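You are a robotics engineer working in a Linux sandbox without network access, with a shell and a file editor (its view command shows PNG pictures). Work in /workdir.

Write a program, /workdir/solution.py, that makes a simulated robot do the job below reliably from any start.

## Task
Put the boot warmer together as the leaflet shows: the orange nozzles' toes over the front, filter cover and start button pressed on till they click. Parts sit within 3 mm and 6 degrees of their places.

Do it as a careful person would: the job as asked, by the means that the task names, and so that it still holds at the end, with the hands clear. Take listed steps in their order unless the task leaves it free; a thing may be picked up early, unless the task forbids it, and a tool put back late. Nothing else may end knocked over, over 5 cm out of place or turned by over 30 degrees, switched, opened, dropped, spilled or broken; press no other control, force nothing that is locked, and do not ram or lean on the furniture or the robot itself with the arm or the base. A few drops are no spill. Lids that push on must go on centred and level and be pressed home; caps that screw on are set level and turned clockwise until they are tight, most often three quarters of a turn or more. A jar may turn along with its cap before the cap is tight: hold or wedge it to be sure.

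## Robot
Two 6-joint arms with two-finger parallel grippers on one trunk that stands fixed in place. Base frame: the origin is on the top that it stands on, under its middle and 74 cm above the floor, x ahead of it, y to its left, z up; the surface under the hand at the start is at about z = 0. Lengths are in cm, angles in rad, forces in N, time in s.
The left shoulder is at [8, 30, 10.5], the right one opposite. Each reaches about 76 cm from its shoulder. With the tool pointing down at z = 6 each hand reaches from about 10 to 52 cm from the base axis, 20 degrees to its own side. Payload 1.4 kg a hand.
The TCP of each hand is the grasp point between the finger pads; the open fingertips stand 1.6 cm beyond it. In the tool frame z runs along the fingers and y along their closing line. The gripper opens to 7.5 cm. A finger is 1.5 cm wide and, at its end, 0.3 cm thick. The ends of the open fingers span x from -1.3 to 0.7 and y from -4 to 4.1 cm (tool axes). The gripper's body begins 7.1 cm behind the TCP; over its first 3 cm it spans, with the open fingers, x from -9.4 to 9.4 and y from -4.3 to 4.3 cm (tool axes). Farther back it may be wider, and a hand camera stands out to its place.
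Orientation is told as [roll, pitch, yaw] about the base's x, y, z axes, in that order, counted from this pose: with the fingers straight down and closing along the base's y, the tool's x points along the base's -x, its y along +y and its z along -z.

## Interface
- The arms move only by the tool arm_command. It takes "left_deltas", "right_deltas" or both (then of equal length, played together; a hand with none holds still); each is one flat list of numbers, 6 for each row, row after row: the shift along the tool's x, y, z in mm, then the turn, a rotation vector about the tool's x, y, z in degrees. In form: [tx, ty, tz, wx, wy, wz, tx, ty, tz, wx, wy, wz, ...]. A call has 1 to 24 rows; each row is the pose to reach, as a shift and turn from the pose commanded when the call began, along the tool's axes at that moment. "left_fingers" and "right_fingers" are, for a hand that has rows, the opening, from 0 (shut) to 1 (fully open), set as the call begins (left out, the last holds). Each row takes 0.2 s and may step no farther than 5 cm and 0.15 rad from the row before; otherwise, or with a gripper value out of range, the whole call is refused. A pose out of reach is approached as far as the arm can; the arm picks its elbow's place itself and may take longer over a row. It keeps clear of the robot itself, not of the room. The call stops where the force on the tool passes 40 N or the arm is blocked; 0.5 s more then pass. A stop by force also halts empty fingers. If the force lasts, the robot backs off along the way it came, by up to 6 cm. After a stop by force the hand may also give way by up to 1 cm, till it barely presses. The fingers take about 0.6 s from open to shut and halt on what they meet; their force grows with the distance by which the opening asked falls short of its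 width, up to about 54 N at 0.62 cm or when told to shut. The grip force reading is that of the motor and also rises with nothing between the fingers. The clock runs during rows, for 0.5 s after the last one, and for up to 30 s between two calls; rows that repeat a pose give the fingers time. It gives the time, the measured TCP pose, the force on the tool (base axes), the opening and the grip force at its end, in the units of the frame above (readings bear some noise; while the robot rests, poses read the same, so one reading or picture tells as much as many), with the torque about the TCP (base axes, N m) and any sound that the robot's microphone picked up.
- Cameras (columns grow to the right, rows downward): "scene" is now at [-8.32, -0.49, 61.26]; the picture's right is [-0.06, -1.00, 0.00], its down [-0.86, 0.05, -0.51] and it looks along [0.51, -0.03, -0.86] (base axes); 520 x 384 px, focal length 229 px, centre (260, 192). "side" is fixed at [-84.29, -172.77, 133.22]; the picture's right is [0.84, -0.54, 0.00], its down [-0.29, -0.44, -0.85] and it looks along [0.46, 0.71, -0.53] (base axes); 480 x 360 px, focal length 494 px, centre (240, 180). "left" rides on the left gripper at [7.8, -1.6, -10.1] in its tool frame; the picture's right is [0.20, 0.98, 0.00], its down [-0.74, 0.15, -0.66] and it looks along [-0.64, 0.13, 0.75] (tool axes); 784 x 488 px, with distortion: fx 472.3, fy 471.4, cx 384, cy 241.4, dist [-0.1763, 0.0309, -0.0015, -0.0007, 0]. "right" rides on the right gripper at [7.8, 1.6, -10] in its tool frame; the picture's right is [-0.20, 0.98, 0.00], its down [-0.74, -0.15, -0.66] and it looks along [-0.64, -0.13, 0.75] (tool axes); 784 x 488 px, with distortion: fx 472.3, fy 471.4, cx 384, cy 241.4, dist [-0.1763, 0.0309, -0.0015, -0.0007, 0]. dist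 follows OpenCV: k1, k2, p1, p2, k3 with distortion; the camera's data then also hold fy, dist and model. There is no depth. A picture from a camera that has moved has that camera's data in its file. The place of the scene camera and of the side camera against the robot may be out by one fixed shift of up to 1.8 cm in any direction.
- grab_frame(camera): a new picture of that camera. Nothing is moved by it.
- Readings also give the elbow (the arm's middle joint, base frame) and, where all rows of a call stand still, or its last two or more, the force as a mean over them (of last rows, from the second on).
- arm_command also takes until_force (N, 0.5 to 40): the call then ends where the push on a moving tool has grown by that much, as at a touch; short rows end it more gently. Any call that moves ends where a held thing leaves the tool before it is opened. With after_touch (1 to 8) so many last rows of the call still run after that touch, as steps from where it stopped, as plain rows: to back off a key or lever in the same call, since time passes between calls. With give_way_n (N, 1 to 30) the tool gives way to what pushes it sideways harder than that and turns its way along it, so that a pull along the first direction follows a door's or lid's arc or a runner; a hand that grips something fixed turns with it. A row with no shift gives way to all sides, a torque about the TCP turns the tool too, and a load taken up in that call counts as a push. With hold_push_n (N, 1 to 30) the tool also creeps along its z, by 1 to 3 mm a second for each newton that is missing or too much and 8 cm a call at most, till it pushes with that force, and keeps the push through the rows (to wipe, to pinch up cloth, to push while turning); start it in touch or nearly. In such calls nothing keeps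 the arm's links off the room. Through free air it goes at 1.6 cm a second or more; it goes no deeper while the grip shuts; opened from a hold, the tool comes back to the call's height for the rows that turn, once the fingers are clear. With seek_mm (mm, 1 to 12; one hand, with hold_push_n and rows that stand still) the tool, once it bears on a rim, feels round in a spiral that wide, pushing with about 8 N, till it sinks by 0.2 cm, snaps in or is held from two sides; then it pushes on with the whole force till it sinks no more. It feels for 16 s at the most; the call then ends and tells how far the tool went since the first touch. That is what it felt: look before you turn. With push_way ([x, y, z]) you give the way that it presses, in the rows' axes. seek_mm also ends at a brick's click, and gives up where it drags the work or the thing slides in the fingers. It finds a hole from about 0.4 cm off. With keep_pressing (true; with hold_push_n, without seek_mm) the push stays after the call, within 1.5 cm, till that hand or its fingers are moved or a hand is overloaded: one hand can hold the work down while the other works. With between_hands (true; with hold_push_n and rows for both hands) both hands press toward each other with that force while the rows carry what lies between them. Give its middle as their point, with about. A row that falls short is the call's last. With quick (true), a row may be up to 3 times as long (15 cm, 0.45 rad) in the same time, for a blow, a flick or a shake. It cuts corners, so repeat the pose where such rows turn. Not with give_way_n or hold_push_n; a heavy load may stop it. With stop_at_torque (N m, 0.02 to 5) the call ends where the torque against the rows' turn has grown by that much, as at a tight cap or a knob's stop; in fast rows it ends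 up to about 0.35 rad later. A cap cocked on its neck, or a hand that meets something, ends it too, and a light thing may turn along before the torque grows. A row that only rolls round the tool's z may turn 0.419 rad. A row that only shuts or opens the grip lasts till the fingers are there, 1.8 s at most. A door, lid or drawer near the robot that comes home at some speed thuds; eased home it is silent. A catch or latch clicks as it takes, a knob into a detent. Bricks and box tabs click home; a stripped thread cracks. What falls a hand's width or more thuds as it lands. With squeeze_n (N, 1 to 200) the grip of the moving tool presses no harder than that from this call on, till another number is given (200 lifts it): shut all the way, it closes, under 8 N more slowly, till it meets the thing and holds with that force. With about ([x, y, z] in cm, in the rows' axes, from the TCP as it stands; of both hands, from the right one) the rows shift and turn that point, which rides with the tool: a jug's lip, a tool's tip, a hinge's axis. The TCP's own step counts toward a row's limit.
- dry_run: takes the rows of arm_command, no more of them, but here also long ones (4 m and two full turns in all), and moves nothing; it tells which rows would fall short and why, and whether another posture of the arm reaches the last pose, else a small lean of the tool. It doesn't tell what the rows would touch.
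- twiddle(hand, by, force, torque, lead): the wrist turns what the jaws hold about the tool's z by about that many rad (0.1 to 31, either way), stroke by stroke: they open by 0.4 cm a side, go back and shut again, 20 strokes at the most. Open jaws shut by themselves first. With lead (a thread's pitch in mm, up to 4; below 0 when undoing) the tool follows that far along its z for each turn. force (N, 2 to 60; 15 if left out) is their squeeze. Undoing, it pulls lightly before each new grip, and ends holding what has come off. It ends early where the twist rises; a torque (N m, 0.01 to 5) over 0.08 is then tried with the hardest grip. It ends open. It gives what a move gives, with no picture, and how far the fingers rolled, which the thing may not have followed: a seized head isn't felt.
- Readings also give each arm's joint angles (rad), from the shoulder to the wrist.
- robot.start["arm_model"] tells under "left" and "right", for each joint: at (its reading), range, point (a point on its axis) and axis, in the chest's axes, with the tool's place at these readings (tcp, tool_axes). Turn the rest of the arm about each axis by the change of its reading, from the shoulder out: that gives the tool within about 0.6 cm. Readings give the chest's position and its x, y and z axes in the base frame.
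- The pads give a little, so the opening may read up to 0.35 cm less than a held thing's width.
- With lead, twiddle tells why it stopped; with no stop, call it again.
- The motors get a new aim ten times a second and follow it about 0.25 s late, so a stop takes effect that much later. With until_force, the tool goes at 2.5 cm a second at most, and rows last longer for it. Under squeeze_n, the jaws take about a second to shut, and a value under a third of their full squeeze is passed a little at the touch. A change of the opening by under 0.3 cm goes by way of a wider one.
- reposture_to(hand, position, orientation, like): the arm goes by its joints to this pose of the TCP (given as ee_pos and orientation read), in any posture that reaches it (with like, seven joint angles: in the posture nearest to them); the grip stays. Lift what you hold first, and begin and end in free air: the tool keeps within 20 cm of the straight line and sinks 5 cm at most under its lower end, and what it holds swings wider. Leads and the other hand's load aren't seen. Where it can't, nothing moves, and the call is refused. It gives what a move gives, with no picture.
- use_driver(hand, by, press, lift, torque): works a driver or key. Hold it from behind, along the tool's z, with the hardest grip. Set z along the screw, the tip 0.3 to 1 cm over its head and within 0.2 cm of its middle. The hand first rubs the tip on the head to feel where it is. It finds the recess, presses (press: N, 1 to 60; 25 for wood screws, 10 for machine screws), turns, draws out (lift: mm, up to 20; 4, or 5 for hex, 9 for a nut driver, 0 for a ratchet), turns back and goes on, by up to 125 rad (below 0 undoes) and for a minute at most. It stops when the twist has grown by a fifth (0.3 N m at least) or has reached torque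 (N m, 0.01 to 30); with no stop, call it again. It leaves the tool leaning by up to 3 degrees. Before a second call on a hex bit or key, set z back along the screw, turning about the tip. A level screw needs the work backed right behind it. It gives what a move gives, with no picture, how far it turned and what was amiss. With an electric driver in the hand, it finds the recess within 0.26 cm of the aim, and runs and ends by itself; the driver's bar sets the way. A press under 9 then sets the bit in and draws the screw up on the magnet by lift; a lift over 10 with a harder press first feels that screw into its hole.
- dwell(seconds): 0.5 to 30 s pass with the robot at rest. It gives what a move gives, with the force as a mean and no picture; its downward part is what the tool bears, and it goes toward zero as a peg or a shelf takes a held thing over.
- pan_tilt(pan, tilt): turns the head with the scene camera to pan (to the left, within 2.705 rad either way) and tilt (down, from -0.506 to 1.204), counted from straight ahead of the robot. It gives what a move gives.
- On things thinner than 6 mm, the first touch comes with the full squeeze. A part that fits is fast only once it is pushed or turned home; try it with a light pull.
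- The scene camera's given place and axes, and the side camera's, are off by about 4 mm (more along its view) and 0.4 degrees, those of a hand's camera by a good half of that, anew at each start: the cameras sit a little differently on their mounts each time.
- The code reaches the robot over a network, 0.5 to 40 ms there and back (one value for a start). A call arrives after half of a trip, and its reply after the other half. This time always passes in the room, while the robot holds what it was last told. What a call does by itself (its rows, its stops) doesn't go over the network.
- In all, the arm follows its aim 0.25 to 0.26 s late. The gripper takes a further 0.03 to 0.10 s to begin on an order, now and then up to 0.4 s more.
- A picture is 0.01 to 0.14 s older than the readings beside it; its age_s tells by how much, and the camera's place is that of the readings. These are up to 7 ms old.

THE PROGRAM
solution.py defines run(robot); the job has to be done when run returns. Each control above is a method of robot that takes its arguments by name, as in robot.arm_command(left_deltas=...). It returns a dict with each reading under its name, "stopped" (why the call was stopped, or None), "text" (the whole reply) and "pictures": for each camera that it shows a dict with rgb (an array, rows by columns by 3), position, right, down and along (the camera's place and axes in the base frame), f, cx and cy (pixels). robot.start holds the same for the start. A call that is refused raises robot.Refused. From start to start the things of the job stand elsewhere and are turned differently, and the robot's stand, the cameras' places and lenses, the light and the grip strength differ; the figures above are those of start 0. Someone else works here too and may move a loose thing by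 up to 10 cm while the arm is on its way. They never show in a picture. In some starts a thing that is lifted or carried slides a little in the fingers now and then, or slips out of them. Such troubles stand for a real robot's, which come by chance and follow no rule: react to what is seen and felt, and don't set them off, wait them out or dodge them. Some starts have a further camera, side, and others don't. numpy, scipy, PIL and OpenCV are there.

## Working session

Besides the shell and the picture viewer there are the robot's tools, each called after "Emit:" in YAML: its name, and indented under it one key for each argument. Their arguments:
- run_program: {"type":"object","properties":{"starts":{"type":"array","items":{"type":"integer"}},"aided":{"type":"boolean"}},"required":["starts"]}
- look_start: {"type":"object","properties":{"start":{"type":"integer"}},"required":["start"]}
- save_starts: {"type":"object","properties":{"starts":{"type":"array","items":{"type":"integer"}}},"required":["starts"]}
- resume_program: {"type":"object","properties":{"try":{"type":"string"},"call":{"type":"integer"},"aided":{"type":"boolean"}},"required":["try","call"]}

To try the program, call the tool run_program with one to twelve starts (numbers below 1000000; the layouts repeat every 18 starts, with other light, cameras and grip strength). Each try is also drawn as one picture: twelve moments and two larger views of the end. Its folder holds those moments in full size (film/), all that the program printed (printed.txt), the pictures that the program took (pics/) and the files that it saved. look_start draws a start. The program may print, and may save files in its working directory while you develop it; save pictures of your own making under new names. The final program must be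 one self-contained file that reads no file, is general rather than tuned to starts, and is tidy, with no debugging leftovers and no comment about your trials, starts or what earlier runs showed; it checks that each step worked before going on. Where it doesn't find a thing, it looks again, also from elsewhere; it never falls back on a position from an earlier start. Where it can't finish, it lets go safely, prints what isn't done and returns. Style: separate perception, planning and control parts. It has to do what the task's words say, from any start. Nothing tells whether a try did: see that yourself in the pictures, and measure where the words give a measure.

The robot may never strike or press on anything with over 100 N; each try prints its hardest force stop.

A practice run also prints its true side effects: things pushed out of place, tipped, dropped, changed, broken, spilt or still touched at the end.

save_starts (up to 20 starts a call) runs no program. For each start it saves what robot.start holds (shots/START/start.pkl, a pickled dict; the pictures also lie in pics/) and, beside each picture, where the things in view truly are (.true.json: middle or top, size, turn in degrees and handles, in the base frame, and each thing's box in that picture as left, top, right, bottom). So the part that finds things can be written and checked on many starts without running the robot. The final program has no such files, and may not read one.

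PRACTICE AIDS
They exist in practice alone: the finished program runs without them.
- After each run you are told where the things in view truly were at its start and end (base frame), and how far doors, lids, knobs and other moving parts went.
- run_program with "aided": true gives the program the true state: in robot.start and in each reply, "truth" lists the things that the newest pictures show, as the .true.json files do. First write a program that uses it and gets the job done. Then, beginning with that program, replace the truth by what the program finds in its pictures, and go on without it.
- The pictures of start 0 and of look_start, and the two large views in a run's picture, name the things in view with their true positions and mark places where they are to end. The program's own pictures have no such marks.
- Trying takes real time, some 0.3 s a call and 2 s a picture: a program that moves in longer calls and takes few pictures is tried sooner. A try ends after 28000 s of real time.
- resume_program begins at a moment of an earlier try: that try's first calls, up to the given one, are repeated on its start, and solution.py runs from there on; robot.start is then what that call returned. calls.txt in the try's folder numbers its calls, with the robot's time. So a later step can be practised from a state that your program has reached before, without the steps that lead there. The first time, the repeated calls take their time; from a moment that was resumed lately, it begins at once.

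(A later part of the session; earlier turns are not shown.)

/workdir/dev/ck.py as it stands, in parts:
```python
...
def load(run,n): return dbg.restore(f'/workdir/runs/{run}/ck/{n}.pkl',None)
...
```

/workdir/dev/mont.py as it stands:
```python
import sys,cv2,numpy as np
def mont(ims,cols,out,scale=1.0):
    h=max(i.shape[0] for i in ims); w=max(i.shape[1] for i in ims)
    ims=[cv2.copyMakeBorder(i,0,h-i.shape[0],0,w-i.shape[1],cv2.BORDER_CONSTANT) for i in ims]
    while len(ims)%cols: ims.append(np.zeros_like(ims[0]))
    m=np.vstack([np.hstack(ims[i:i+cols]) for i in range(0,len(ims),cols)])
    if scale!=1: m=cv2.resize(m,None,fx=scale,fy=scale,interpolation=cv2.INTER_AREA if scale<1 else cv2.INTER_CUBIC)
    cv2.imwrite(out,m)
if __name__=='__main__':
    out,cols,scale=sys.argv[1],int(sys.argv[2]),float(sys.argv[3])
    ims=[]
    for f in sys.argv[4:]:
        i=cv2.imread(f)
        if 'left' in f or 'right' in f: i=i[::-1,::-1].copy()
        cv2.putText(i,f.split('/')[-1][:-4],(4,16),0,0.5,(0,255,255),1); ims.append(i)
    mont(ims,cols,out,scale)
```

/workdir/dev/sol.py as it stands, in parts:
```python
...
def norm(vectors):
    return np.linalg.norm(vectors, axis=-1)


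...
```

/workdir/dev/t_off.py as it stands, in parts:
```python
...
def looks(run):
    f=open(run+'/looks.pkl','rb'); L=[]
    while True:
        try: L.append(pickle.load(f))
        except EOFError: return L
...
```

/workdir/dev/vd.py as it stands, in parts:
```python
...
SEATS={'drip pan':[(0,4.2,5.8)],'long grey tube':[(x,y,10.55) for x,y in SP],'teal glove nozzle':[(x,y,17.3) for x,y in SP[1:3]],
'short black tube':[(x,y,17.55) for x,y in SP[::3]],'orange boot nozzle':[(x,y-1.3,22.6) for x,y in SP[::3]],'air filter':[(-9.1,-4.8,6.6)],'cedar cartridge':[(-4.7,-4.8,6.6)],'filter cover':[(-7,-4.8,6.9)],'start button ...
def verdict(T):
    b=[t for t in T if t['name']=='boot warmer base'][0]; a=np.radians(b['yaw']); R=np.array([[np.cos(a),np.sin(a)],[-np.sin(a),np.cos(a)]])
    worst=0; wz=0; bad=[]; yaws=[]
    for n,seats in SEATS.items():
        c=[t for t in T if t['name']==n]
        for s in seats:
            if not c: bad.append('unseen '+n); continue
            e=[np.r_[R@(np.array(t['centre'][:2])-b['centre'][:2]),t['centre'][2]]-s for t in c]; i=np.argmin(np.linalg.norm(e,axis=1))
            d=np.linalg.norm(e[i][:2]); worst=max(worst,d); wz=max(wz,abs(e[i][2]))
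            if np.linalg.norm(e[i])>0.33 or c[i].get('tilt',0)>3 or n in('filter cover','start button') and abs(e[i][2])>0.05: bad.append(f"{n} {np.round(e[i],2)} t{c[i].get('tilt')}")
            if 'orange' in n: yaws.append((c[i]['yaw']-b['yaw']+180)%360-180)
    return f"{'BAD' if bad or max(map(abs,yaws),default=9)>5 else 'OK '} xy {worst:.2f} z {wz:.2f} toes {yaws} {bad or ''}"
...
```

Emit:
run_program:
  starts: [227,228,229,230,231,232,233,234,235,236,237,238]
  aided: true

```text
start 227: the program ran to its end; ended at 740 s after 454 calls; force stops 0; side effects: none; picture: runs/036_start227/film.png
truly, at the start (base frame, cm): boot warmer base middle [34.4, -3.3, 3.6], turned -89.0 degrees; drip pan middle [16.3, -8.1, 0.8], turned -103.0 degrees; long grey tube middle [49.1, 35.4, 5.2], turned 97.0 degrees; long grey tube middle [49.5, 42.9, 5.2], turned -127.0 degrees; long grey tube middle [49.1, -17.1, 5.2], turned -100.0 degrees; long grey tube middle [51.2, -49.1, 5.2], turned -175.0 degrees; short black tube middle [51.2, 24.7, 3.7], turned 171.0 degrees; orange boot nozzle middle [23.0, 25.3, 3.2], turned -55.0 degrees; teal glove nozzle middle [38.3, 35.9, 3.4], turned -93.0 degrees; short black tube middle [44.0, -29.8, 3.7], turned 157.0 degrees; orange boot nozzle middle [26.3, -33.6, 3.2], turned -104.0 degrees; teal glove nozzle middle [34.6, -23.6, 3.4], turned -90.0 degrees; air filter middle [22.7, -26.3, 1.6], turned -84.0 degrees; cedar cartridge middle [48.9, -39.7, 1.6], turned 178.0 degrees; filter cover middle [42.3, -40.0, 1.9], turned 94.0 degrees; start button middle [38.2, 30.2, 0.9], turned -85.0 degrees
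truly, at the end (base frame, cm): boot warmer base middle [34.4, -3.3, 3.6], turned -89.0 degrees; drip pan middle [38.5, -3.2, 5.8], turned -89.0 degrees; long grey tube middle [38.3, 7.6, 10.6], turned 73.0 degrees; long grey tube middle [38.4, 0.5, 10.6], turned 149.0 degrees; long grey tube middle [38.8, -14.0, 10.6], turned -99.0 degrees; long grey tube middle [38.6, -6.8, 10.6], turned -98.0 degrees; short black tube middle [38.3, 7.6, 17.6], turned 128.0 degrees; orange boot nozzle middle [37.4, -14.1, 22.6], turned -88.0 degrees; teal glove nozzle middle [38.4, 0.5, 17.3], turned -150.0 degrees; short black tube middle [38.8, -14.0, 17.6], turned -178.0 degrees; orange boot nozzle middle [37.1, 7.6, 22.6], turned -88.0 degrees; teal glove nozzle middle [38.6, -6.8, 17.3], turned -72.0 degrees; air filter middle [29.4, 5.8, 6.6], turned -13.0 degrees; cedar cartridge middle [29.4, 1.3, 6.6], turned -119.0 degrees; filter cover middle [29.4, 3.6, 6.9], turned -89.0 degrees; start button middle [29.6, -12.9, 5.9], turned 142.0 degrees
The boot warmer is put together.

start 228: the program ran to its end; ended at 850 s after 476 calls; force stops 0; side effects: none; picture: runs/036_start228/film.png
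truly, at the start (base frame, cm): boot warmer base middle [35.0, 16.4, 3.6], turned -91.0 degrees; drip pan middle [37.8, 36.9, 0.8], turned 0.0 degrees; long grey tube middle [58.1, 56.1, 5.2], turned -117.0 degrees; long grey tube middle [52.0, 45.2, 5.2], turned 42.0 degrees; long grey tube middle [48.0, 10.3, 5.2], turned 87.0 degrees; long grey tube middle [42.2, -3.2, 5.2], turned -1.0 degrees; short black tube middle [49.2, 23.7, 3.7], turned 102.0 degrees; orange boot nozzle middle [18.4, 39.3, 3.2], turned -108.0 degrees; teal glove nozzle middle [32.8, 46.9, 3.4], turned -116.0 degrees; short black tube middle [13.9, -3.7, 3.7], turned 76.0 degrees; orange boot nozzle middle [39.2, -12.8, 3.2], turned -115.0 degrees; teal glove nozzle middle [33.2, -4.3, 3.4], turned -131.0 degrees; air filter middle [25.4, -3.5, 1.6], turned 119.0 degrees; cedar cartridge middle [14.6, 16.2, 1.6], turned -101.0 degrees; filter cover middle [33.8, -21.5, 1.9], turned 17.0 degrees; start button middle [39.3, 55.4, 0.9], turned -67.0 degrees
truly, at the end (base frame, cm): boot warmer base middle [35.0, 16.4, 3.6], turned -91.0 degrees; drip pan middle [39.2, 16.3, 5.8], turned -91.0 degrees; long grey tube middle [39.1, 5.4, 10.6], turned -148.0 degrees; long grey tube middle [39.2, 12.7, 10.6], turned 25.0 degrees; long grey tube middle [39.3, 19.9, 10.6], turned 106.0 degrees; long grey tube middle [39.3, 27.1, 10.6], turned 36.0 degrees; short black tube middle [39.2, 5.4, 17.6], turned 134.0 degrees; orange boot nozzle middle [37.8, 5.4, 22.6], turned -91.0 degrees; teal glove nozzle middle [39.2, 19.9, 17.3], turned -174.0 degrees; short black tube middle [39.3, 27.1, 17.6], turned 143.0 degrees; orange boot nozzle middle [38.0, 27.1, 22.6], turned -91.0 degrees; teal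 glove nozzle middle [39.2, 12.7, 17.3], turned -117.0 degrees; air filter middle [30.2, 25.6, 6.6], turned 153.0 degrees; cedar cartridge middle [30.2, 21.1, 6.6], turned -111.0 degrees; filter cover middle [30.3, 23.4, 6.9], turned 89.0 degrees; start button middle [29.9, 6.9, 5.9], turned -146.0 degrees
The boot warmer is put together.

start 229: the program ran to its end; ended at 940 s after 570 calls; force stops 0; side effects: none; picture: runs/036_start229/film.png
truly, at the start (base frame, cm): boot warmer base middle [30.8, -4.4, 3.6], turned -90.0 degrees; drip pan middle [19.9, 17.7, 0.8], turned 0.0 degrees; long grey tube middle [41.6, 37.1, 5.2], turned 133.0 degrees; long grey tube middle [28.7, 40.9, 5.2], turned 74.0 degrees; long grey tube middle [44.4, -12.3, 5.2], turned 164.0 degrees; long grey tube middle [9.3, -6.1, 5.2], turned -50.0 degrees; short black tube middle [39.3, 19.2, 3.7], turned -120.0 degrees; orange boot nozzle middle [22.5, 24.6, 3.2], turned -94.0 degrees; teal glove nozzle middle [35.4, 26.9, 3.4], turned -86.0 degrees; short black tube middle [4.2, -16.1, 3.7], turned -73.0 degrees; orange boot nozzle middle [38.4, -29.0, 3.2], turned 105.0 degrees; teal glove nozzle middle [27.7, -23.9, 3.4], turned 97.0 degrees; air filter middle [14.8, -15.9, 1.6], turned -109.0 degrees; cedar cartridge middle [25.8, -38.1, 1.6], turned -52.0 degrees; filter cover middle [16.4, -46.3, 1.9], turned 83.0 degrees; start button middle [29.6, 26.5, 0.9], turned -13.0 degrees
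truly, at the end (base frame, cm): boot warmer base middle [30.8, -4.4, 3.6], turned -90.0 degrees; drip pan middle [35.0, -4.5, 5.8], turned -90.0 degrees; long grey tube middle [35.0, 6.4, 10.6], turned 71.0 degrees; long grey tube middle [35.0, -0.9, 10.6], turned 0.0 degrees; long grey tube middle [35.0, -15.2, 10.6], turned 167.0 degrees; long grey tube middle [35.0, -8.0, 10.6], turned -72.0 degrees; short black tube middle [35.0, -15.2, 17.6], turned -112.0 degrees; orange boot nozzle middle [33.7, -15.3, 22.6], turned -91.0 degrees; teal glove nozzle middle [35.0, -8.0, 17.3], turned -112.0 degrees; short black tube middle [35.1, 6.4, 17.6], turned -83.0 degrees; orange boot nozzle middle [33.8, 6.3, 22.6], turned -90.0 degrees; teal glove nozzle middle [35.0, -1.0, 17.3], turned 125.0 degrees; air filter middle [25.9, 4.6, 6.6], turned -53.0 degrees; cedar cartridge middle [26.1, 0.4, 6.6], turned 14.0 degrees; filter cover middle [26.0, 2.6, 6.9], turned -89.0 degrees; start button middle [25.8, -13.9, 5.9], turned -73.0 degrees
Setback: the cedar cartridge is not where it was.
The boot warmer is put together.

start 230: the program ran to its end; ended at 820 s after 502 calls; force stops 0; side effects: none; picture: runs/036_start230/film.png
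truly, at the start (base frame, cm): boot warmer base middle [23.3, -6.6, 3.6], turned 167.0 degrees; drip pan middle [32.7, 11.5, 0.8], turned -5.0 degrees; long grey tube middle [46.6, 21.6, 5.2], turned -53.0 degrees; long grey tube middle [22.2, 35.9, 5.2], turned 2.0 degrees; long grey tube middle [28.3, -24.0, 5.2], turned -43.0 degrees; long grey tube middle [46.2, -52.3, 5.2], turned -112.0 degrees; short black tube middle [39.2, 19.9, 3.7], turned 107.0 degrees; orange boot nozzle middle [25.5, 20.8, 3.2], turned -94.0 degrees; teal glove nozzle middle [36.8, 29.5, 3.4], turned 20.0 degrees; short black tube middle [39.5, -26.5, 3.7], turned 127.0 degrees; orange boot nozzle middle [31.6, -36.7, 3.2], turned -96.0 degrees; teal glove nozzle middle [30.5, -30.5, 3.4], turned -84.0 degrees; air filter middle [13.0, -23.9, 1.6], turned -72.0 degrees; cedar cartridge middle [40.3, -44.6, 1.6], turned -40.0 degrees; filter cover middle [25.3, -48.8, 1.9], turned 67.0 degrees; start button middle [11.8, 17.1, 0.9], turned -93.0 degrees
truly, at the end (base frame, cm): boot warmer base middle [23.3, -6.6, 3.6], turned 167.0 degrees; drip pan middle [22.4, -10.6, 5.8], turned -13.0 degrees; long grey tube middle [18.9, -9.8, 10.6], turned -111.0 degrees; long grey tube middle [11.9, -8.2, 10.6], turned -128.0 degrees; long grey tube middle [25.9, -11.5, 10.6], turned -37.0 degrees; long grey tube middle [32.9, -13.1, 10.6], turned -44.0 degrees; short black tube middle [11.8, -8.3, 17.6], turned 44.0 degrees; orange boot nozzle middle [33.2, -11.9, 22.6], turned 166.0 degrees; teal glove nozzle middle [25.9, -11.5, 17.3], turned -37.0 degrees; short black tube middle [32.9, -13.2, 17.6], turned 150.0 degrees; orange boot nozzle middle [12.1, -7.0, 22.6], turned 166.0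 degrees; teal glove nozzle middle [18.9, -9.8, 17.3], turned -100.0 degrees; cedar cartridge middle [28.9, -3.0, 6.6], turned 42.0 degrees; filter cover middle [31.2, -3.5, 6.9], turned 167.0 degrees; start button middle [15.2, 0.4, 5.9], turned -131.0 degrees
Setback: the air filter has not come up with the fingers.
Setback: the right arm was held up.
The boot warmer is put together.

start 231: the program ran to its end; ended at 790 s after 480 calls; force stops 0; side effects: none; picture: runs/036_start231/film.png
truly, at the start (base frame, cm): boot warmer base middle [34.8, -14.0, 3.6], turned -89.0 degrees; drip pan middle [45.4, 18.5, 0.8], turned 98.0 degrees; long grey tube middle [49.7, -2.0, 5.2], turned 104.0 degrees; long grey tube middle [20.1, -6.4, 5.2], turned 103.0 degrees; long grey tube middle [43.8, -38.7, 5.2], turned -156.0 degrees; long grey tube middle [20.8, -33.9, 5.2], turned -147.0 degrees; short black tube middle [14.6, 18.6, 3.7], turned -135.0 degrees; orange boot nozzle middle [14.1, 9.1, 3.2], turned -122.0 degrees; teal glove nozzle middle [22.5, 17.0, 3.4], turned -144.0 degrees; short black tube middle [56.3, -41.7, 3.7], turned 18.0 degrees; orange boot nozzle middle [34.2, -42.7, 3.2], turned 124.0 degrees; teal glove nozzle middle [35.4, -33.9, 3.4], turned -91.0 degrees; air filter middle [16.6, -23.9, 1.6], turned -80.0 degrees; cedar cartridge middle [10.9, -42.5, 1.6], turned 77.0 degrees; filter cover middle [31.1, -57.0, 1.9], turned 126.0 degrees; start button middle [35.9, 17.9, 0.9], turned 36.0 degrees
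truly, at the end (base frame, cm): boot warmer base middle [34.8, -14.0, 3.6], turned -89.0 degrees; drip pan middle [38.9, -13.8, 5.8], turned 91.0 degrees; long grey tube middle [38.8, -3.1, 10.6], turned 103.0 degrees; long grey tube middle [39.2, -17.5, 10.6], turned 49.0 degrees; long grey tube middle [39.3, -24.7, 10.6], turned -128.0 degrees; long grey tube middle [38.9, -10.4, 10.6], turned -77.0 degrees; short black tube middle [38.8, -3.1, 17.6], turned -137.0 degrees; orange boot nozzle middle [38.0, -24.8, 22.6], turned -89.0 degrees; teal glove nozzle middle [39.2, -17.5, 17.3], turned 143.0 degrees; short black tube middle [39.3, -24.7, 17.6], turned 32.0 degrees; orange boot nozzle middle [37.5, -3.1, 22.6], turned -89.0 degrees; teal glove nozzle middle [39.0, -10.4, 17.3], turned -145.0 degrees; air filter middle [29.9, -5.0, 6.6], turned -139.0 degrees; cedar cartridge middle [29.9, -9.3, 6.6], turned 137.0 degrees; filter cover middle [29.9, -7.1, 6.9], turned -89.0 degrees; start button middle [30.1, -23.6, 5.9], turned -5.0 degrees
The boot warmer is put together.

start 232: the program ran to its end; ended at 797 s after 471 calls; force stops 0; side effects: none; picture: runs/036_start232/film.png
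truly, at the start (base frame, cm): boot warmer base middle [39.1, -23.1, 3.6], turned -86.0 degrees; drip pan middle [37.8, -3.1, 0.8], turned 0.0 degrees; long grey tube middle [46.0, 7.8, 5.2], turned -54.0 degrees; long grey tube middle [52.7, 19.3, 5.2], turned 24.0 degrees; long grey tube middle [48.8, -50.2, 5.2], turned 95.0 degrees; long grey tube middle [14.4, -33.1, 5.2], turned 85.0 degrees; short black tube middle [7.8, -9.3, 3.7], turned 59.0 degrees; orange boot nozzle middle [28.9, 5.3, 3.2], turned 152.0 degrees; teal glove nozzle middle [37.1, 12.7, 3.4], turned -71.0 degrees; short black tube middle [11.7, -47.1, 3.7], turned -78.0 degrees; orange boot nozzle middle [29.2, -53.1, 3.2], turned -78.0 degrees; teal glove nozzle middle [36.6, -43.8, 3.4], turned -89.0 degrees; air filter middle [19.8, -45.1, 1.6], turned 9.0 degrees; cedar cartridge middle [25.2, -60.4, 1.6], turned -38.0 degrees; filter cover middle [41.5, -58.9, 1.9], turned -25.0 degrees; start button middle [36.3, 19.6, 0.9], turned -53.0 degrees
truly, at the end (base frame, cm): boot warmer base middle [39.1, -23.1, 3.6], turned -86.0 degrees; drip pan middle [43.3, -22.8, 5.8], turned 93.0 degrees; long grey tube middle [43.9, -33.6, 10.6], turned -112.0 degrees; long grey tube middle [43.5, -26.5, 10.6], turned -33.0 degrees; long grey tube middle [43.1, -19.2, 10.6], turned 137.0 degrees; long grey tube middle [42.6, -12.1, 10.6], turned -76.0 degrees; short black tube middle [43.9, -33.6, 17.6], turned 16.0 degrees; orange boot nozzle middle [41.3, -12.2, 22.6], turned -87.0 degrees; teal glove nozzle middle [43.5, -26.5, 17.3], turned -154.0 degrees; short black tube middle [42.7, -12.1, 17.6], turned 34.0 degrees; orange boot nozzle middle [42.6, -33.7, 22.6], turned -86.0 degrees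; teal glove nozzle middle [43.1, -19.2, 17.3], turned -88.0 degrees; air filter middle [33.7, -14.4, 6.6], turned 97.0 degrees; cedar cartridge middle [33.9, -18.7, 6.6], turned 47.0 degrees; filter cover middle [33.9, -16.4, 6.9], turned 93.0 degrees; start button middle [34.7, -32.9, 5.9], turned -72.0 degrees
The boot warmer is put together.

start 233: the program ran to its end; ended at 750 s after 465 calls; force stops 0; side effects: none; picture: runs/036_start233/film.png
truly, at the start (base frame, cm): boot warmer base middle [28.9, -15.4, 3.6], turned 176.0 degrees; drip pan middle [27.2, 8.2, 0.8], turned 9.0 degrees; long grey tube middle [38.8, 21.4, 5.2], turned 1.0 degrees; long grey tube middle [9.0, 7.6, 5.2], turned 13.0 degrees; long grey tube middle [35.1, -44.6, 5.2], turned 110.0 degrees; long grey tube middle [49.3, -27.4, 5.2], turned 75.0 degrees; short black tube middle [56.6, 26.5, 3.7], turned 136.0 degrees; orange boot nozzle middle [22.1, 20.0, 3.2], turned 157.0 degrees; teal glove nozzle middle [41.0, 32.0, 3.4], turned -87.0 degrees; short black tube middle [51.2, -52.8, 3.7], turned 149.0 degrees; orange boot nozzle middle [41.8, -36.8, 3.2], turned -92.0 degrees; teal glove nozzle middle [36.7, -30.2, 3.4], turned -109.0 degrees; air filter middle [27.9, -35.2, 1.6], turned -116.0 degrees; cedar cartridge middle [43.1, -53.6, 1.6], turned 99.0 degrees; filter cover middle [25.1, -51.2, 1.9], turned 170.0 degrees; start button middle [32.5, 26.9, 0.9], turned -54.0 degrees
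truly, at the end (base frame, cm): boot warmer base middle [28.9, -15.4, 3.6], turned 176.0 degrees; drip pan middle [28.7, -19.6, 5.8], turned -4.0 degrees; long grey tube middle [25.0, -19.4, 10.6], turned -79.0 degrees; long grey tube middle [39.5, -20.4, 10.6], turned -60.0 degrees; long grey tube middle [17.9, -18.8, 10.6], turned -178.0 degrees; long grey tube middle [32.3, -19.8, 10.6], turned 95.0 degrees; short black tube middle [17.9, -18.9, 17.6], turned 55.0 degrees; orange boot nozzle middle [18.0, -17.7, 22.6], turned 176.0 degrees; teal glove nozzle middle [25.1, -19.4, 17.3], turned -145.0 degrees; short black tube middle [39.4, -20.3, 17.6], turned 160.0 degrees; orange boot nozzle middle [39.5, -19.0, 22.6], turned 176.0 degrees; teal glove nozzle middle [32.3, -19.8, 17.3], turned -108.0 degrees; air filter middle [38.3, -11.3, 6.6], turned -76.0 degrees; cedar cartridge middle [34.0, -10.9, 6.6], turned 136.0 degrees; filter cover middle [36.2, -11.1, 6.9], turned 176.0 degrees; start button middle [19.8, -9.8, 5.9], turned -109.0 degrees
The boot warmer is put together.

start 234: the program ran to its end; ended at 766 s after 483 calls; force stops 0; side effects: none; picture: runs/036_start234/film.png
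truly, at the start (base frame, cm): boot warmer base middle [32.5, -10.4, 3.6], turned -169.0 degrees; drip pan middle [35.4, 7.9, 0.8], turned -3.0 degrees; long grey tube middle [45.7, 22.8, 5.2], turned 136.0 degrees; long grey tube middle [7.7, 14.9, 5.2], turned -146.0 degrees; long grey tube middle [17.3, -38.9, 5.2], turned 23.0 degrees; long grey tube middle [50.1, -42.5, 5.2], turned -57.0 degrees; short black tube middle [25.3, 36.1, 3.7], turned -178.0 degrees; orange boot nozzle middle [23.5, 16.8, 3.2], turned -104.0 degrees; teal glove nozzle middle [37.9, 19.4, 3.4], turned -91.0 degrees; short black tube middle [22.8, -28.9, 3.7], turned -133.0 degrees; orange boot nozzle middle [29.6, -44.0, 3.2], turned -95.0 degrees; teal glove nozzle middle [35.8, -37.5, 3.4], turned -76.0 degrees; air filter middle [30.3, -28.5, 1.6], turned -110.0 degrees; cedar cartridge middle [49.7, -34.7, 1.6], turned -58.0 degrees; filter cover middle [40.5, -51.3, 1.9], turned 95.0 degrees; start button middle [23.7, 23.0, 0.9], turned -87.0 degrees
truly, at the end (base frame, cm): boot warmer base middle [32.5, -10.4, 3.6], turned -169.0 degrees; drip pan middle [33.4, -14.5, 5.8], turned 12.0 degrees; long grey tube middle [22.7, -16.6, 10.6], turned 58.0 degrees; long grey tube middle [36.9, -13.8, 10.6], turned 138.0 degrees; long grey tube middle [29.9, -15.3, 10.6], turned 100.0 degrees; long grey tube middle [44.0, -12.3, 10.6], turned -20.0 degrees; short black tube middle [22.7, -16.5, 17.6], turned 63.0 degrees; orange boot nozzle middle [22.5, -15.2, 22.6], turned -169.0 degrees; teal glove nozzle middle [29.9, -15.3, 17.3], turned -128.0 degrees; short black tube middle [44.0, -12.4, 17.6], turned 174.0 degrees; orange boot nozzle middle [43.7, -11.1, 22.6], turned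 -169.0 degrees; teal glove nozzle middle [36.9, -13.8, 17.3], turned -22.0 degrees; air filter middle [40.4, -3.9, 6.6], turned -72.0 degrees; cedar cartridge middle [36.2, -4.8, 6.6], turned -3.0 degrees; filter cover middle [38.4, -4.3, 6.9], turned -168.0 degrees; start button middle [22.2, -7.4, 5.9], turned 151.0 degrees
The boot warmer is put together.

start 235: the program ran to its end; ended at 828 s after 496 calls; force stops 0; side effects: none; picture: runs/036_start235/film.png
truly, at the start (base frame, cm): boot warmer base middle [34.3, 18.4, 3.6], turned 167.0 degrees; drip pan middle [41.3, 38.7, 0.8], turned -2.0 degrees; long grey tube middle [46.4, 48.1, 5.2], turned 176.0 degrees; long grey tube middle [14.7, 61.9, 5.2], turned 14.0 degrees; long grey tube middle [48.3, -5.2, 5.2], turned 18.0 degrees; long grey tube middle [34.6, 2.4, 5.2], turned -92.0 degrees; short black tube middle [33.5, 64.7, 3.7], turned 137.0 degrees; orange boot nozzle middle [21.3, 42.4, 3.2], turned -68.0 degrees; teal glove nozzle middle [22.6, 51.0, 3.4], turned -91.0 degrees; short black tube middle [30.8, -21.3, 3.7], turned -166.0 degrees; orange boot nozzle middle [26.0, -14.6, 3.2], turned -104.0 degrees; teal glove nozzle middle [41.5, -7.2, 3.4], turned -170.0 degrees; air filter middle [20.1, 1.4, 1.6], turned -96.0 degrees; cedar cartridge middle [48.1, 1.0, 1.6], turned 35.0 degrees; filter cover middle [44.5, -21.5, 1.9], turned 173.0 degrees; start button middle [26.0, 57.4, 0.9], turned -128.0 degrees
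truly, at the end (base frame, cm): boot warmer base middle [34.3, 18.4, 3.6], turned 167.0 degrees; drip pan middle [33.4, 14.4, 5.8], turned -13.0 degrees; long grey tube middle [29.9, 15.1, 10.6], turned 116.0 degrees; long grey tube middle [36.8, 13.5, 10.6], turned -95.0 degrees; long grey tube middle [22.8, 16.7, 10.6], turned 57.0 degrees; long grey tube middle [43.8, 12.0, 10.6], turned -73.0 degrees; short black tube middle [43.9, 12.0, 17.6], turned 93.0 degrees; orange boot nozzle middle [23.1, 17.9, 22.6], turned 166.0 degrees; teal glove nozzle middle [29.8, 15.1, 17.3], turned 178.0 degrees; short black tube middle [22.8, 16.7, 17.6], turned -165.0 degrees; orange boot nozzle middle [44.2, 13.3, 22.6], turned 167.0 degrees; teal glove nozzle middle [36.8, 13.5, 17.3], turned -156.0 degrees; air filter middle [44.2, 21.1, 6.6], turned -50.0 degrees; cedar cartridge middle [39.9, 22.0, 6.6], turned 13.0 degrees; filter cover middle [42.1, 21.6, 6.9], turned -12.0 degrees; start button middle [26.1, 25.4, 5.9], turned 176.0 degrees
The boot warmer is put together.

start 236: the program ran to its end; ended at 712 s after 445 calls; force stops 0; side effects: none; picture: runs/036_start236/film.png
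truly, at the start (base frame, cm): boot warmer base middle [16.3, 1.2, 3.6], turned -85.0 degrees; drip pan middle [35.0, 1.0, 0.8], turned 84.0 degrees; long grey tube middle [46.9, 5.9, 5.2], turned -43.0 degrees; long grey tube middle [20.4, 24.0, 5.2], turned 67.0 degrees; long grey tube middle [20.7, -20.1, 5.2], turned 155.0 degrees; long grey tube middle [40.5, -52.1, 5.2], turned -28.0 degrees; short black tube middle [36.8, 40.9, 3.7], turned 125.0 degrees; orange boot nozzle middle [29.5, 23.4, 3.2], turned -83.0 degrees; teal glove nozzle middle [37.7, 33.0, 3.4], turned 122.0 degrees; short black tube middle [55.8, -32.8, 3.7], turned 13.0 degrees; orange boot nozzle middle [37.9, -32.5, 3.2], turned -76.0 degrees; teal glove nozzle middle [40.2, -20.8, 3.4], turned -115.0 degrees; air filter middle [30.1, -32.0, 1.6], turned -81.0 degrees; cedar cartridge middle [25.6, -41.8, 1.6], turned 73.0 degrees; filter cover middle [34.9, -42.4, 1.9], turned -87.0 degrees; start button middle [22.4, 32.2, 0.9], turned -85.0 degrees
truly, at the end (base frame, cm): boot warmer base middle [16.3, 1.2, 3.6], turned -85.0 degrees; drip pan middle [20.4, 1.4, 5.8], turned 95.0 degrees; long grey tube middle [19.5, 12.3, 10.6], turned -73.0 degrees; long grey tube middle [21.4, -9.2, 10.6], turned -6.0 degrees; long grey tube middle [20.1, 5.1, 10.6], turned -157.0 degrees; long grey tube middle [20.7, -2.1, 10.6], turned 62.0 degrees; short black tube middle [19.5, 12.3, 17.6], turned 61.0 degrees; orange boot nozzle middle [18.2, 12.1, 22.6], turned -85.0 degrees; teal glove nozzle middle [20.1, 5.1, 17.3], turned 68.0 degrees; short black tube middle [21.3, -9.2, 17.6], turned 63.0 degrees; orange boot nozzle middle [20.0, -9.2, 22.6], turned -87.0 degrees; teal glove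 nozzle middle [20.7, -2.1, 17.3], turned -70.0 degrees; air filter middle [10.7, 9.9, 6.6], turned -4.0 degrees; cedar cartridge middle [11.1, 5.4, 6.6], turned -178.0 degrees; filter cover middle [10.9, 7.8, 6.9], turned 95.0 degrees; start button middle [12.1, -8.7, 6.0], turned 163.0 degrees
The boot warmer is put together.

start 237: the program ran to its end; ended at 868 s after 531 calls; force stops 0; side effects: none; picture: runs/036_start237/film.png
truly, at the start (base frame, cm): boot warmer base middle [26.1, 3.2, 3.6], turned 157.0 degrees; drip pan middle [37.8, 26.9, 0.8], turned 0.0 degrees; long grey tube middle [16.7, 25.8, 5.2], turned 24.0 degrees; long grey tube middle [45.4, 48.0, 5.2], turned -82.0 degrees; long grey tube middle [43.6, -15.6, 5.2], turned 140.0 degrees; long grey tube middle [28.0, -23.7, 5.2], turned 77.0 degrees; short black tube middle [13.1, 47.6, 3.7], turned -138.0 degrees; orange boot nozzle middle [21.4, 36.8, 3.2], turned -99.0 degrees; teal glove nozzle middle [36.2, 36.8, 3.4], turned -87.0 degrees; short black tube middle [42.8, -44.4, 3.7], turned 139.0 degrees; orange boot nozzle middle [39.2, -23.6, 3.2], turned -100.0 degrees; teal glove nozzle middle [34.5, -15.9, 3.4], turned 99.0 degrees; air filter middle [21.6, -14.6, 1.6], turned -120.0 degrees; cedar cartridge middle [48.8, -24.1, 1.6], turned -51.0 degrees; filter cover middle [25.2, -32.4, 1.9], turned -9.0 degrees; start button middle [28.7, 37.8, 0.9], turned -63.0 degrees
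truly, at the end (base frame, cm): boot warmer base middle [26.1, 3.2, 3.6], turned 157.0 degrees; drip pan middle [24.5, -0.7, 5.8], turned -23.0 degrees; long grey tube middle [14.5, 3.5, 10.6], turned 171.0 degrees; long grey tube middle [27.9, -2.0, 10.6], turned -164.0 degrees; long grey tube middle [21.2, 0.8, 10.6], turned -172.0 degrees; long grey tube middle [34.4, -4.7, 10.6], turned 97.0 degrees; short black tube middle [14.6, 3.5, 17.6], turned 58.0 degrees; orange boot nozzle middle [15.1, 4.8, 22.6], turned 157.0 degrees; teal glove nozzle middle [21.2, 0.8, 17.3], turned -168.0 degrees; short black tube middle [34.4, -4.7, 17.6], turned -134.0 degrees; orange boot nozzle middle [34.9, -3.5, 22.6], turned 157.0 degrees; teal glove nozzle middle [27.8, -2.0, 17.3], turned 129.0 degrees; air filter middle [36.4, 4.1, 6.6], turned -86.0 degrees; filter cover middle [34.4, 5.0, 6.9], turned 158.0 degrees; start button middle [19.3, 11.5, 5.9], turned -130.0 degrees; light switch rocker middle [73.5, 40.0, 45.3], turned to 7.0 degrees (shut -7.0, open 7.0)
truly, parts that move: light switch rocker turns from -7 (shut) to 7 (open) degrees: 7 at the start, 7 to 7 on the way, 7 at the end
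Setback: the drip pan has moved.
The boot warmer is put together.

start 238: the program ran to its end; ended at 725 s after 456 calls; force stops 0; side effects: none; picture: runs/036_start238/film.png
truly, at the start (base frame, cm): boot warmer base middle [40.0, 7.3, 3.6], turned -91.0 degrees; drip pan middle [37.6, 28.1, 0.8], turned 0.0 degrees; long grey tube middle [48.3, 35.7, 5.2], turned 42.0 degrees; long grey tube middle [22.3, 19.9, 5.2], turned -11.0 degrees; long grey tube middle [43.3, -14.5, 5.2], turned 71.0 degrees; long grey tube middle [28.6, -39.4, 5.2], turned -124.0 degrees; short black tube middle [54.8, 50.6, 3.7], turned 37.0 degrees; orange boot nozzle middle [21.8, 36.3, 3.2], turned -113.0 degrees; teal glove nozzle middle [36.9, 35.3, 3.4], turned -92.0 degrees; short black tube middle [45.3, -38.7, 3.7], turned 28.0 degrees; orange boot nozzle middle [41.8, -24.5, 3.2], turned -50.0 degrees; teal glove nozzle middle [33.8, -16.3, 3.4], turned -18.0 degrees; air filter middle [18.3, -8.2, 1.6], turned -123.0 degrees; cedar cartridge middle [57.9, -25.7, 1.6], turned -9.0 degrees; filter cover middle [19.3, -26.0, 1.9], turned -24.0 degrees; start button middle [32.2, 43.4, 0.9], turned -78.0 degrees
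truly, at the end (base frame, cm): boot warmer base middle [40.0, 7.3, 3.6], turned -91.0 degrees; drip pan middle [44.1, 7.3, 5.8], turned 88.0 degrees; long grey tube middle [44.5, 17.9, 10.6], turned 21.0 degrees; long grey tube middle [44.3, 10.8, 10.6], turned 4.0 degrees; long grey tube middle [44.1, 3.6, 10.6], turned 86.0 degrees; long grey tube middle [43.9, -3.6, 10.6], turned -64.0 degrees; short black tube middle [44.5, 17.9, 17.6], turned 2.0 degrees; orange boot nozzle middle [43.2, 17.8, 22.6], turned -91.0 degrees; teal glove nozzle middle [44.3, 10.8, 17.3], turned -137.0 degrees; short black tube middle [43.9, -3.6, 17.6], turned 88.0 degrees; orange boot nozzle middle [42.6, -3.5, 22.6], turned -93.0 degrees; teal glove nozzle middle [44.1, 3.6, 17.3], turned -7.0 degrees; air filter middle [35.5, 16.5, 6.6], turned -67.0 degrees; cedar cartridge middle [35.3, 12.1, 6.6], turned 25.0 degrees; filter cover middle [35.4, 14.4, 6.9], turned 89.0 degrees; start button middle [34.8, -2.1, 5.9], turned -174.0 degrees
The boot warmer is put together.
```

```bash
cd /workdir && python3 - <<'EOF'
import re
s=open('dev/vd.py').read()
s=s.replace("if not c: bad.append('unseen '+n); continue","if not c: bad+=[] if n in('air filter','cedar cartridge') else ['unseen '+n]; continue").replace("n in('filter cover','start button') and abs(e[i][2])>0.05","n=='filter cover' and abs(e[i][2])>0.05 or n=='start button' and abs(e[i][2])>0.11")
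open('dev/vd.py','w').write(s)
EOF
python3 dev/vd.py runs/036* | cut -c1-200; for s in 229 230 237; do echo == $s; grep -n -B4 -A1 SETBACK runs/036_start$s/log.txt | cut -c1-230; done; grep -c "misfit" runs/036*/log.txt | tr '\n' ' '
```

```text
runs/036_start227 OK  xy 0.19 z 0.05 toes [1.0, 1.0]  | The boot warmer is put together.
runs/036_start228 OK  xy 0.23 z 0.05 toes [0.0, 0.0]  | The boot warmer is put together.
runs/036_start229 OK  xy 0.20 z 0.05 toes [0.0, -1.0]  | Setback: the cedar cartridge is not where it was. The boot warmer is put together.
runs/036_start230 OK  xy 0.10 z 0.05 toes [-1.0, -1.0]  | Setback: the air filter has not come up with the fingers. Setback: the right arm was held up. The boot warmer is put together.
runs/036_start231 OK  xy 0.16 z 0.05 toes [0.0, 0.0]  | The boot warmer is put together.
runs/036_start232 OK  xy 0.18 z 0.05 toes [-1.0, 0.0]  | The boot warmer is put together.
runs/036_start233 OK  xy 0.18 z 0.05 toes [0.0, 0.0]  | The boot warmer is put together.
runs/036_start234 OK  xy 0.19 z 0.05 toes [0.0, 0.0]  | The boot warmer is put together.
runs/036_start235 OK  xy 0.16 z 0.05 toes [0.0, -1.0]  | The boot warmer is put together.
runs/036_start236 OK  xy 0.19 z 0.10 toes [0.0, -2.0]  | The boot warmer is put together.
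runs/036_start237 OK  xy 0.19 z 0.05 toes [0.0, 0.0]  | Setback: the drip pan has moved. The boot warmer is put together.
runs/036_start238 OK  xy 0.27 z 0.05 toes [0.0, -2.0]  | The boot warmer is put together.
== 229
126-#113 LOOK 35 right cover:0.95/0.5 teal:0.96/0.4 orang:0.90/1.0 cedar:0.93/1.0 | err base[-0.02 -0.06 -0.11]t0/0.0
127-  pick moved 0.15 aside 0.50 back 2.5
128-#114 200 r n5 [ 25.16 -37.97   5.74] lag [-0.07 -0.04  0.06] [-0.1 -0.1 -0.2] F [-1  1  1] o4.59 g0   
129-#115 LOOK 36 right cover:0.91/0.3 teal:0.97/0.3 orang:0.87/1.0 cedar:0.09/1.0 | err base[-0.02 -0.06 -0.11]t0/0.0 cedar[-6.32 -3.15 -0.01]t0/0.1 LOST:cedar
130:SETBACK the cedar cartridge is not where it was
131-CHECKPOINT 115
== 230
97-#82 147 r n4 [ 13.12 -23.99   3.45] lag [ 0.01 -0.03  0.07] [-0.1 -0.1 -0.3] F [ 1 -2  4] o5.36 g0   
98-#83 149 r n3 [ 13.05 -24.02   3.42] lag [-0.06 -0.06  0.04] [-0.1  0.1 -0.2] F [ 0  0 -1] o3.06 g38 {'n': 40, 'fingers': 0.0}  
99-#84 150 r n4 [ 13.1  -23.94   6.74] lag [-0.02  0.01 -0.15] [-0.1  0.2 -0. ] F [-1 -1 -2] o3.06 g37   
100-#85 LOOK 28 right base:0.83/0.2 pan:0.94/0.3 grey:0.96/0.1 air:0.41/0.8 cover:0.96/0.6 | err base[ 0.03 -0.09 -0.12]t0/0.1 air[-0.17 -0.12 -0.15]t1/0.4 LOST:air
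101:SETBACK the air filter has not come up with the fingers
102-CHECKPOINT 85
--
513-#429 712 r n3 [36.97 24.02  5.2 ] lag [-0.15 -0.03  0.21] [ 0.3  0.  -0.3] F [-1 -2  0] o5.7 g0   
514-#430 714 r n3 [37.08 24.09  5.31] lag [-0.04  0.05  0.34] [ 0.4 -0.  -0.1] F [-2 -2 -1] o3.52 g38 {'n': 40, 'fingers': 0.0}  
515-#431 715 r n4 [36.93 23.95  7.32] lag [-0.19 -0.06 -1.14] [-1.   0.7  0. ] F [ 0  0 -1] o3.52 g38   
516-#432 716 r n2 [36.9  23.88  7.17] lag [-0.03 -0.06 -0.15] [-0.2  0.2 -0. ] F [-1  0  1] o3.52 g39   
517:SETBACK the right arm was held up
518-CHECKPOINT 432
== 237
31-  pick moved 0.02 aside 0.42 back 2.5
32-#28 60 l n5 [37.15 26.82  4.58] lag [-0.03  0.03  0.29] [-0.5 -0.4 -0.3] F [1 1 1] o7.5 g0   
33-#29 LOOK 8 left [ALIAS pan 0.16/0.7>0.17/0.8] [ALIAS pan 0.16/0.7>0.22/0.4] pan:0.16/0.7 teal:0.98/1.0 grey:0.99/0.4 | err base[ 0.09  0.04 -0.13]t0/0.1 pan[ 0.79  6.99 -0.03]t0/0.2 LOST:pan
34-  pick moved 25.82 aside 6.76 back 0.0
35:SETBACK the drip pan has moved
36-CHECKPOINT 29
runs/036_start227/log.txt:14 runs/036_start228/log.txt:15 runs/036_start229/log.txt:14 runs/036_start230/log.txt:14 runs/036_start231/log.txt:14 runs/036_start232/log.txt:14 runs/036_start233/log.txt:14 runs/036_start234/log.txt:22 runs/036_start235/log.txt:14 runs/036_start236/log.txt:14 runs/036_start237/log.txt:14 runs/036_start238/log.txt:14 
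```

```bash
cd /workdir/dev && cat > /tmp/off.py <<'EOF'
import sys,pickle,glob,numpy as np,collections
from vd import SEATS
R=collections.defaultdict(list)
for run in sorted(glob.glob('/workdir/runs/03[246]*')):
    f=open(run+'/looks.pkl','rb'); last=None
    while True:
        try: d=pickle.load(f)
        except EOFError: break
        if d['cam']=='scene': last=d
    T=last['truth']; b=[t for t in T if t['name']=='boot warmer base'][0]
    P=[p for n,p,l in last['bodies'] if n=='base'][0]; Rm=P[:2,:2].T
    off={}
    for n,seats in SEATS.items():
        c=[t for t in T if t['name']==n]
        for k,s in enumerate(seats):
            if not c: continue
            e=[Rm@(np.array(t['centre'][:2])-b['centre'][:2])-s[:2] for t in c]; i=np.argmin(np.linalg.norm(e,axis=1))
            if np.linalg.norm(e[i])<0.6: R[n].append((*e[i],run[-3:]))
for n,v in R.items():
    E=np.array([x[:2] for x in v]); d=np.linalg.norm(E,axis=1)
    print(f'{n:20s}',len(E),'mean',E.mean(0).round(3),'sd',E.std(0).round(3),'pct',np.percentile(d,[50,90,100]).round(2),v[np.argmax(d)][2])
EOF
PYTHONPATH=.:$PYTHONPATH python3 /tmp/off.py
```

```text
drip pan             32 mean [ 0.004 -0.025] sd [0.074 0.069] pct [0.1  0.15 0.18] 236
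long grey tube       128 mean [ 0.006 -0.012] sd [0.054 0.059] pct [0.07 0.12 0.2 ] 228
teal glove nozzle    64 mean [ 0.002 -0.   ] sd [0.066 0.066] pct [0.09 0.13 0.2 ] 229
short black tube     64 mean [ 0.013 -0.005] sd [0.064 0.072] pct [0.08 0.15 0.24] 210
orange boot nozzle   63 mean [0.008 0.   ] sd [0.082 0.095] pct [0.11 0.17 0.29] 238
air filter           28 mean [-0.004  0.002] sd [0.066 0.085] pct [0.09 0.15 0.2 ] 210
cedar cartridge      29 mean [-0.01   0.006] sd [0.074 0.072] pct [0.09 0.14 0.21] 225
filter cover         32 mean [0.003 0.012] sd [0.039 0.04 ] pct [0.04 0.1  0.13] 217
start button         32 mean [-0.007 -0.016] sd [0.033 0.046] pct [0.05 0.09 0.11] 226
```

```bash
cd /workdir && python3 dev/mont.py v/m.png 2 0.7 runs/036_start230/ov/028.jpg runs/036_start230/ov/027.jpg && sed -n '90,125p' runs/036_start230/log.txt | cut -c1-200
```

```text
TRANSFER air filter right at [ 13. -24.  -0.] -> slot [33.3 -4.1  5.4] lean 0 tilt 10 wide 5.4 cost 2.0 real 236s
#78 143 r n18 [ 14.45 -24.03   9.81] lag [ 0.15  0.04 -0.03] [ 0.  -0.6 -0.1] F [0 0 0] o5.36 g0 {'fingers': 0.72}  
#79 LOOK 26 right base:0.89/0.2 pan:0.95/0.3 grey:0.95/0.4 cover:0.97/0.7 teal:0.93/0.3 air:0.90/1.0 | err base[ 0.03 -0.08 -0.12]t0/0.1
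  pick moved 0.06 aside 0.30 back 2.5
#80 145 r n5 [ 13.41 -24.25   5.97] lag [ 0.02 -0.11  0.07] [-0.3 -0.1  0.2] F [ 1 -1  1] o5.36 g0   
#81 LOOK 27 right base:0.84/0.1 pan:0.92/0.1 grey:0.98/0.2 air:0.75/1.0 cover:0.96/0.5 | err base[ 0.02 -0.08 -0.12]t0/0.1
  pick moved 0.61 aside 0.30 back 0.0
#82 147 r n4 [ 13.12 -23.99   3.45] lag [ 0.01 -0.03  0.07] [-0.1 -0.1 -0.3] F [ 1 -2  4] o5.36 g0   
#83 149 r n3 [ 13.05 -24.02   3.42] lag [-0.06 -0.06  0.04] [-0.1  0.1 -0.2] F [ 0  0 -1] o3.06 g38 {'n': 40, 'fingers': 0.0}  
#84 150 r n4 [ 13.1  -23.94   6.74] lag [-0.02  0.01 -0.15] [-0.1  0.2 -0. ] F [-1 -1 -2] o3.06 g37   
#85 LOOK 28 right base:0.83/0.2 pan:0.94/0.3 grey:0.96/0.1 air:0.41/0.8 cover:0.96/0.6 | err base[ 0.03 -0.09 -0.12]t0/0.1 air[-0.17 -0.12 -0.15]t1/0.4 LOST:air
SETBACK the air filter has not come up with the fingers
CHECKPOINT 85
#86 152 r n3 [ 13.12 -23.93   6.71] lag [-0.01  0.01 -0.15] [-0.1  0.2 -0. ] F [ 0  1 -1] o3.06 g37 {'n': 40, 'fingers': 0.0}  
#87 155 r n9 [ 13.71 -23.87  12.63] lag [ 0.05  0.05 -0.2 ] [ 0.1 -0.  -0.1] F [-1 -1 -1] o3.06 g37   
#88 LOOK 29 scene base:0.89/0.9 pan:0.89/0.9 grey:0.95/0.3 grey:0.82/1.0 grey:0.87/0.9 orang:0.90/1.0 cover:0.96/0.9 black:0.88/1.0 black:0.91/1.0 teal:1.00/1.0 air:0.93/0.5? cedar:0.97/0.7 butto:0.99
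TRANSFER air filter right at [ 13.6 -23.8   9.2] -> table [ 37.5 -25.5   0. ] lean 0 tilt 10 wide 5.4 cost 6.2 real 262s
#89 159 r n13 [ 37.53 -25.57   7.14] lag [-0.05  0.06  0.18] [ 0.1 -0.2  0.3] F [-5  0  0] o3.06 g38   
#90 LOOK 30 right grey:0.86/0.5 black:0.88/1.0 teal:0.97/1.0 orang:0.91/0.5 air:0.89/0.5? cover:0.94/0.7 | err base[ 0.03 -0.09 -0.12]t0/0.1 air[ 0.07 -0.16  0.02]t1/0.7
#91 161 r n6 [ 37.41 -25.55   4.24] lag [-0.12 -0.01  0.08] [-0.1 -0.2  0.2] F [0 1 1] o3.06 g38   
#92 162 r n2 [ 37.56 -25.6    3.72] lag [-0.08 -0.08  0.14] [-0.1 -0.2 -0. ] F [-8  1  0] o3.06 g38   
#93 163 r n2 [ 37.62 -25.5    3.33] lag [ 0.01 -0.06  0.26] [ 0.  -0.3 -0.2] F [1 1 2] o3.06 g37   
#94 164 r n3 [ 37.65 -25.5    3.25] lag [ 0.05 -0.05  0.18] [-0.  -0.4 -0.2] F [0 0 0] o4.56 g0 {'fingers': 0.6}  
#95 166 r n7 [ 38.13 -26.34   9.01] lag [-0.05  0.16 -0.43] [ 0.1  0.4 -0.2] F [ 0  0 -1] o4.56 g0   
#96 LOOK 31 right grey:0.93/0.5 black:0.90/1.0 teal:0.96/1.0 orang:0.91/0.5 cover:0.94/0.7 air:0.84/1.0 | err base[ 0.03 -0.1  -0.12]t0/0.1
CHECKPOINT 96
#97 171 r n17 [ 33.58 -43.58  38.78] lag [-0.21 -0.08 -0.21] [ 0.3  0.2 -0.2] F [1 1 2] o4.56 g0   
#98 172 r n0 [ 33.71 -43.5   38.75] lag [-0.08 -0.   -0.23] [ 0.3  0.3 -0.2] F [-1  2 -1] o4.56 g0   
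#99 LOOK 32 scene base:0.90/0.9 pan:0.88/0.9 grey:0.87/1.0 grey:0.82/1.0 grey:0.88/0.9 orang:0.89/1.0 cover:0.92/1.0 orang:0.98/1.0 grey:0.94/1.0 black:0.89/1.0 teal:0.93/1.0 black:0.91/1.0 teal:1.00/
FOUND air[ 37.6 -25.5   1.6]t0 MISSING []
TRANSFER air filter right at [ 37.6 -25.5  -0. ] -> slot [33.3 -4.1  5.4] lean 0 tilt 20 wide 5.4 cost 0.7 real 290s
#100 178 r n15 [ 35.56 -26.78   9.54] lag [ 0.19 -0.02  0.05] [-0.1 -0.7 -0.6] F [ 0 -1  0] o5.36 g0 {'fingers': 0.72}  
#101 LOOK 33 right base:0.91/0.2 pan:0.80/0.2 grey:0.81/0.5 orang:0.99/0.2 black:0.90/1.0 air:0.80/1.0 | err base[ 0.03 -0.11 -0.12]t0/0.1
  pick moved 0.05 aside 0.30 back 2.5
#102 180 r n5 [ 36.35 -26.05   5.82] lag [-0.03  0.01  0.15] [-0.1 -0.3 -0.3] F [1 0 1] o5.36 g0   
#103 LOOK 34 right base:0.85/0.1 pan:0.93/0.1 grey:0.87/0.3 teal:0.96/0.2 orang:0.92/0.1 black:0.85/0.7 air:0.73/1.0 | err base[ 0.03 -0.13 -0.12]t0/0.1
```

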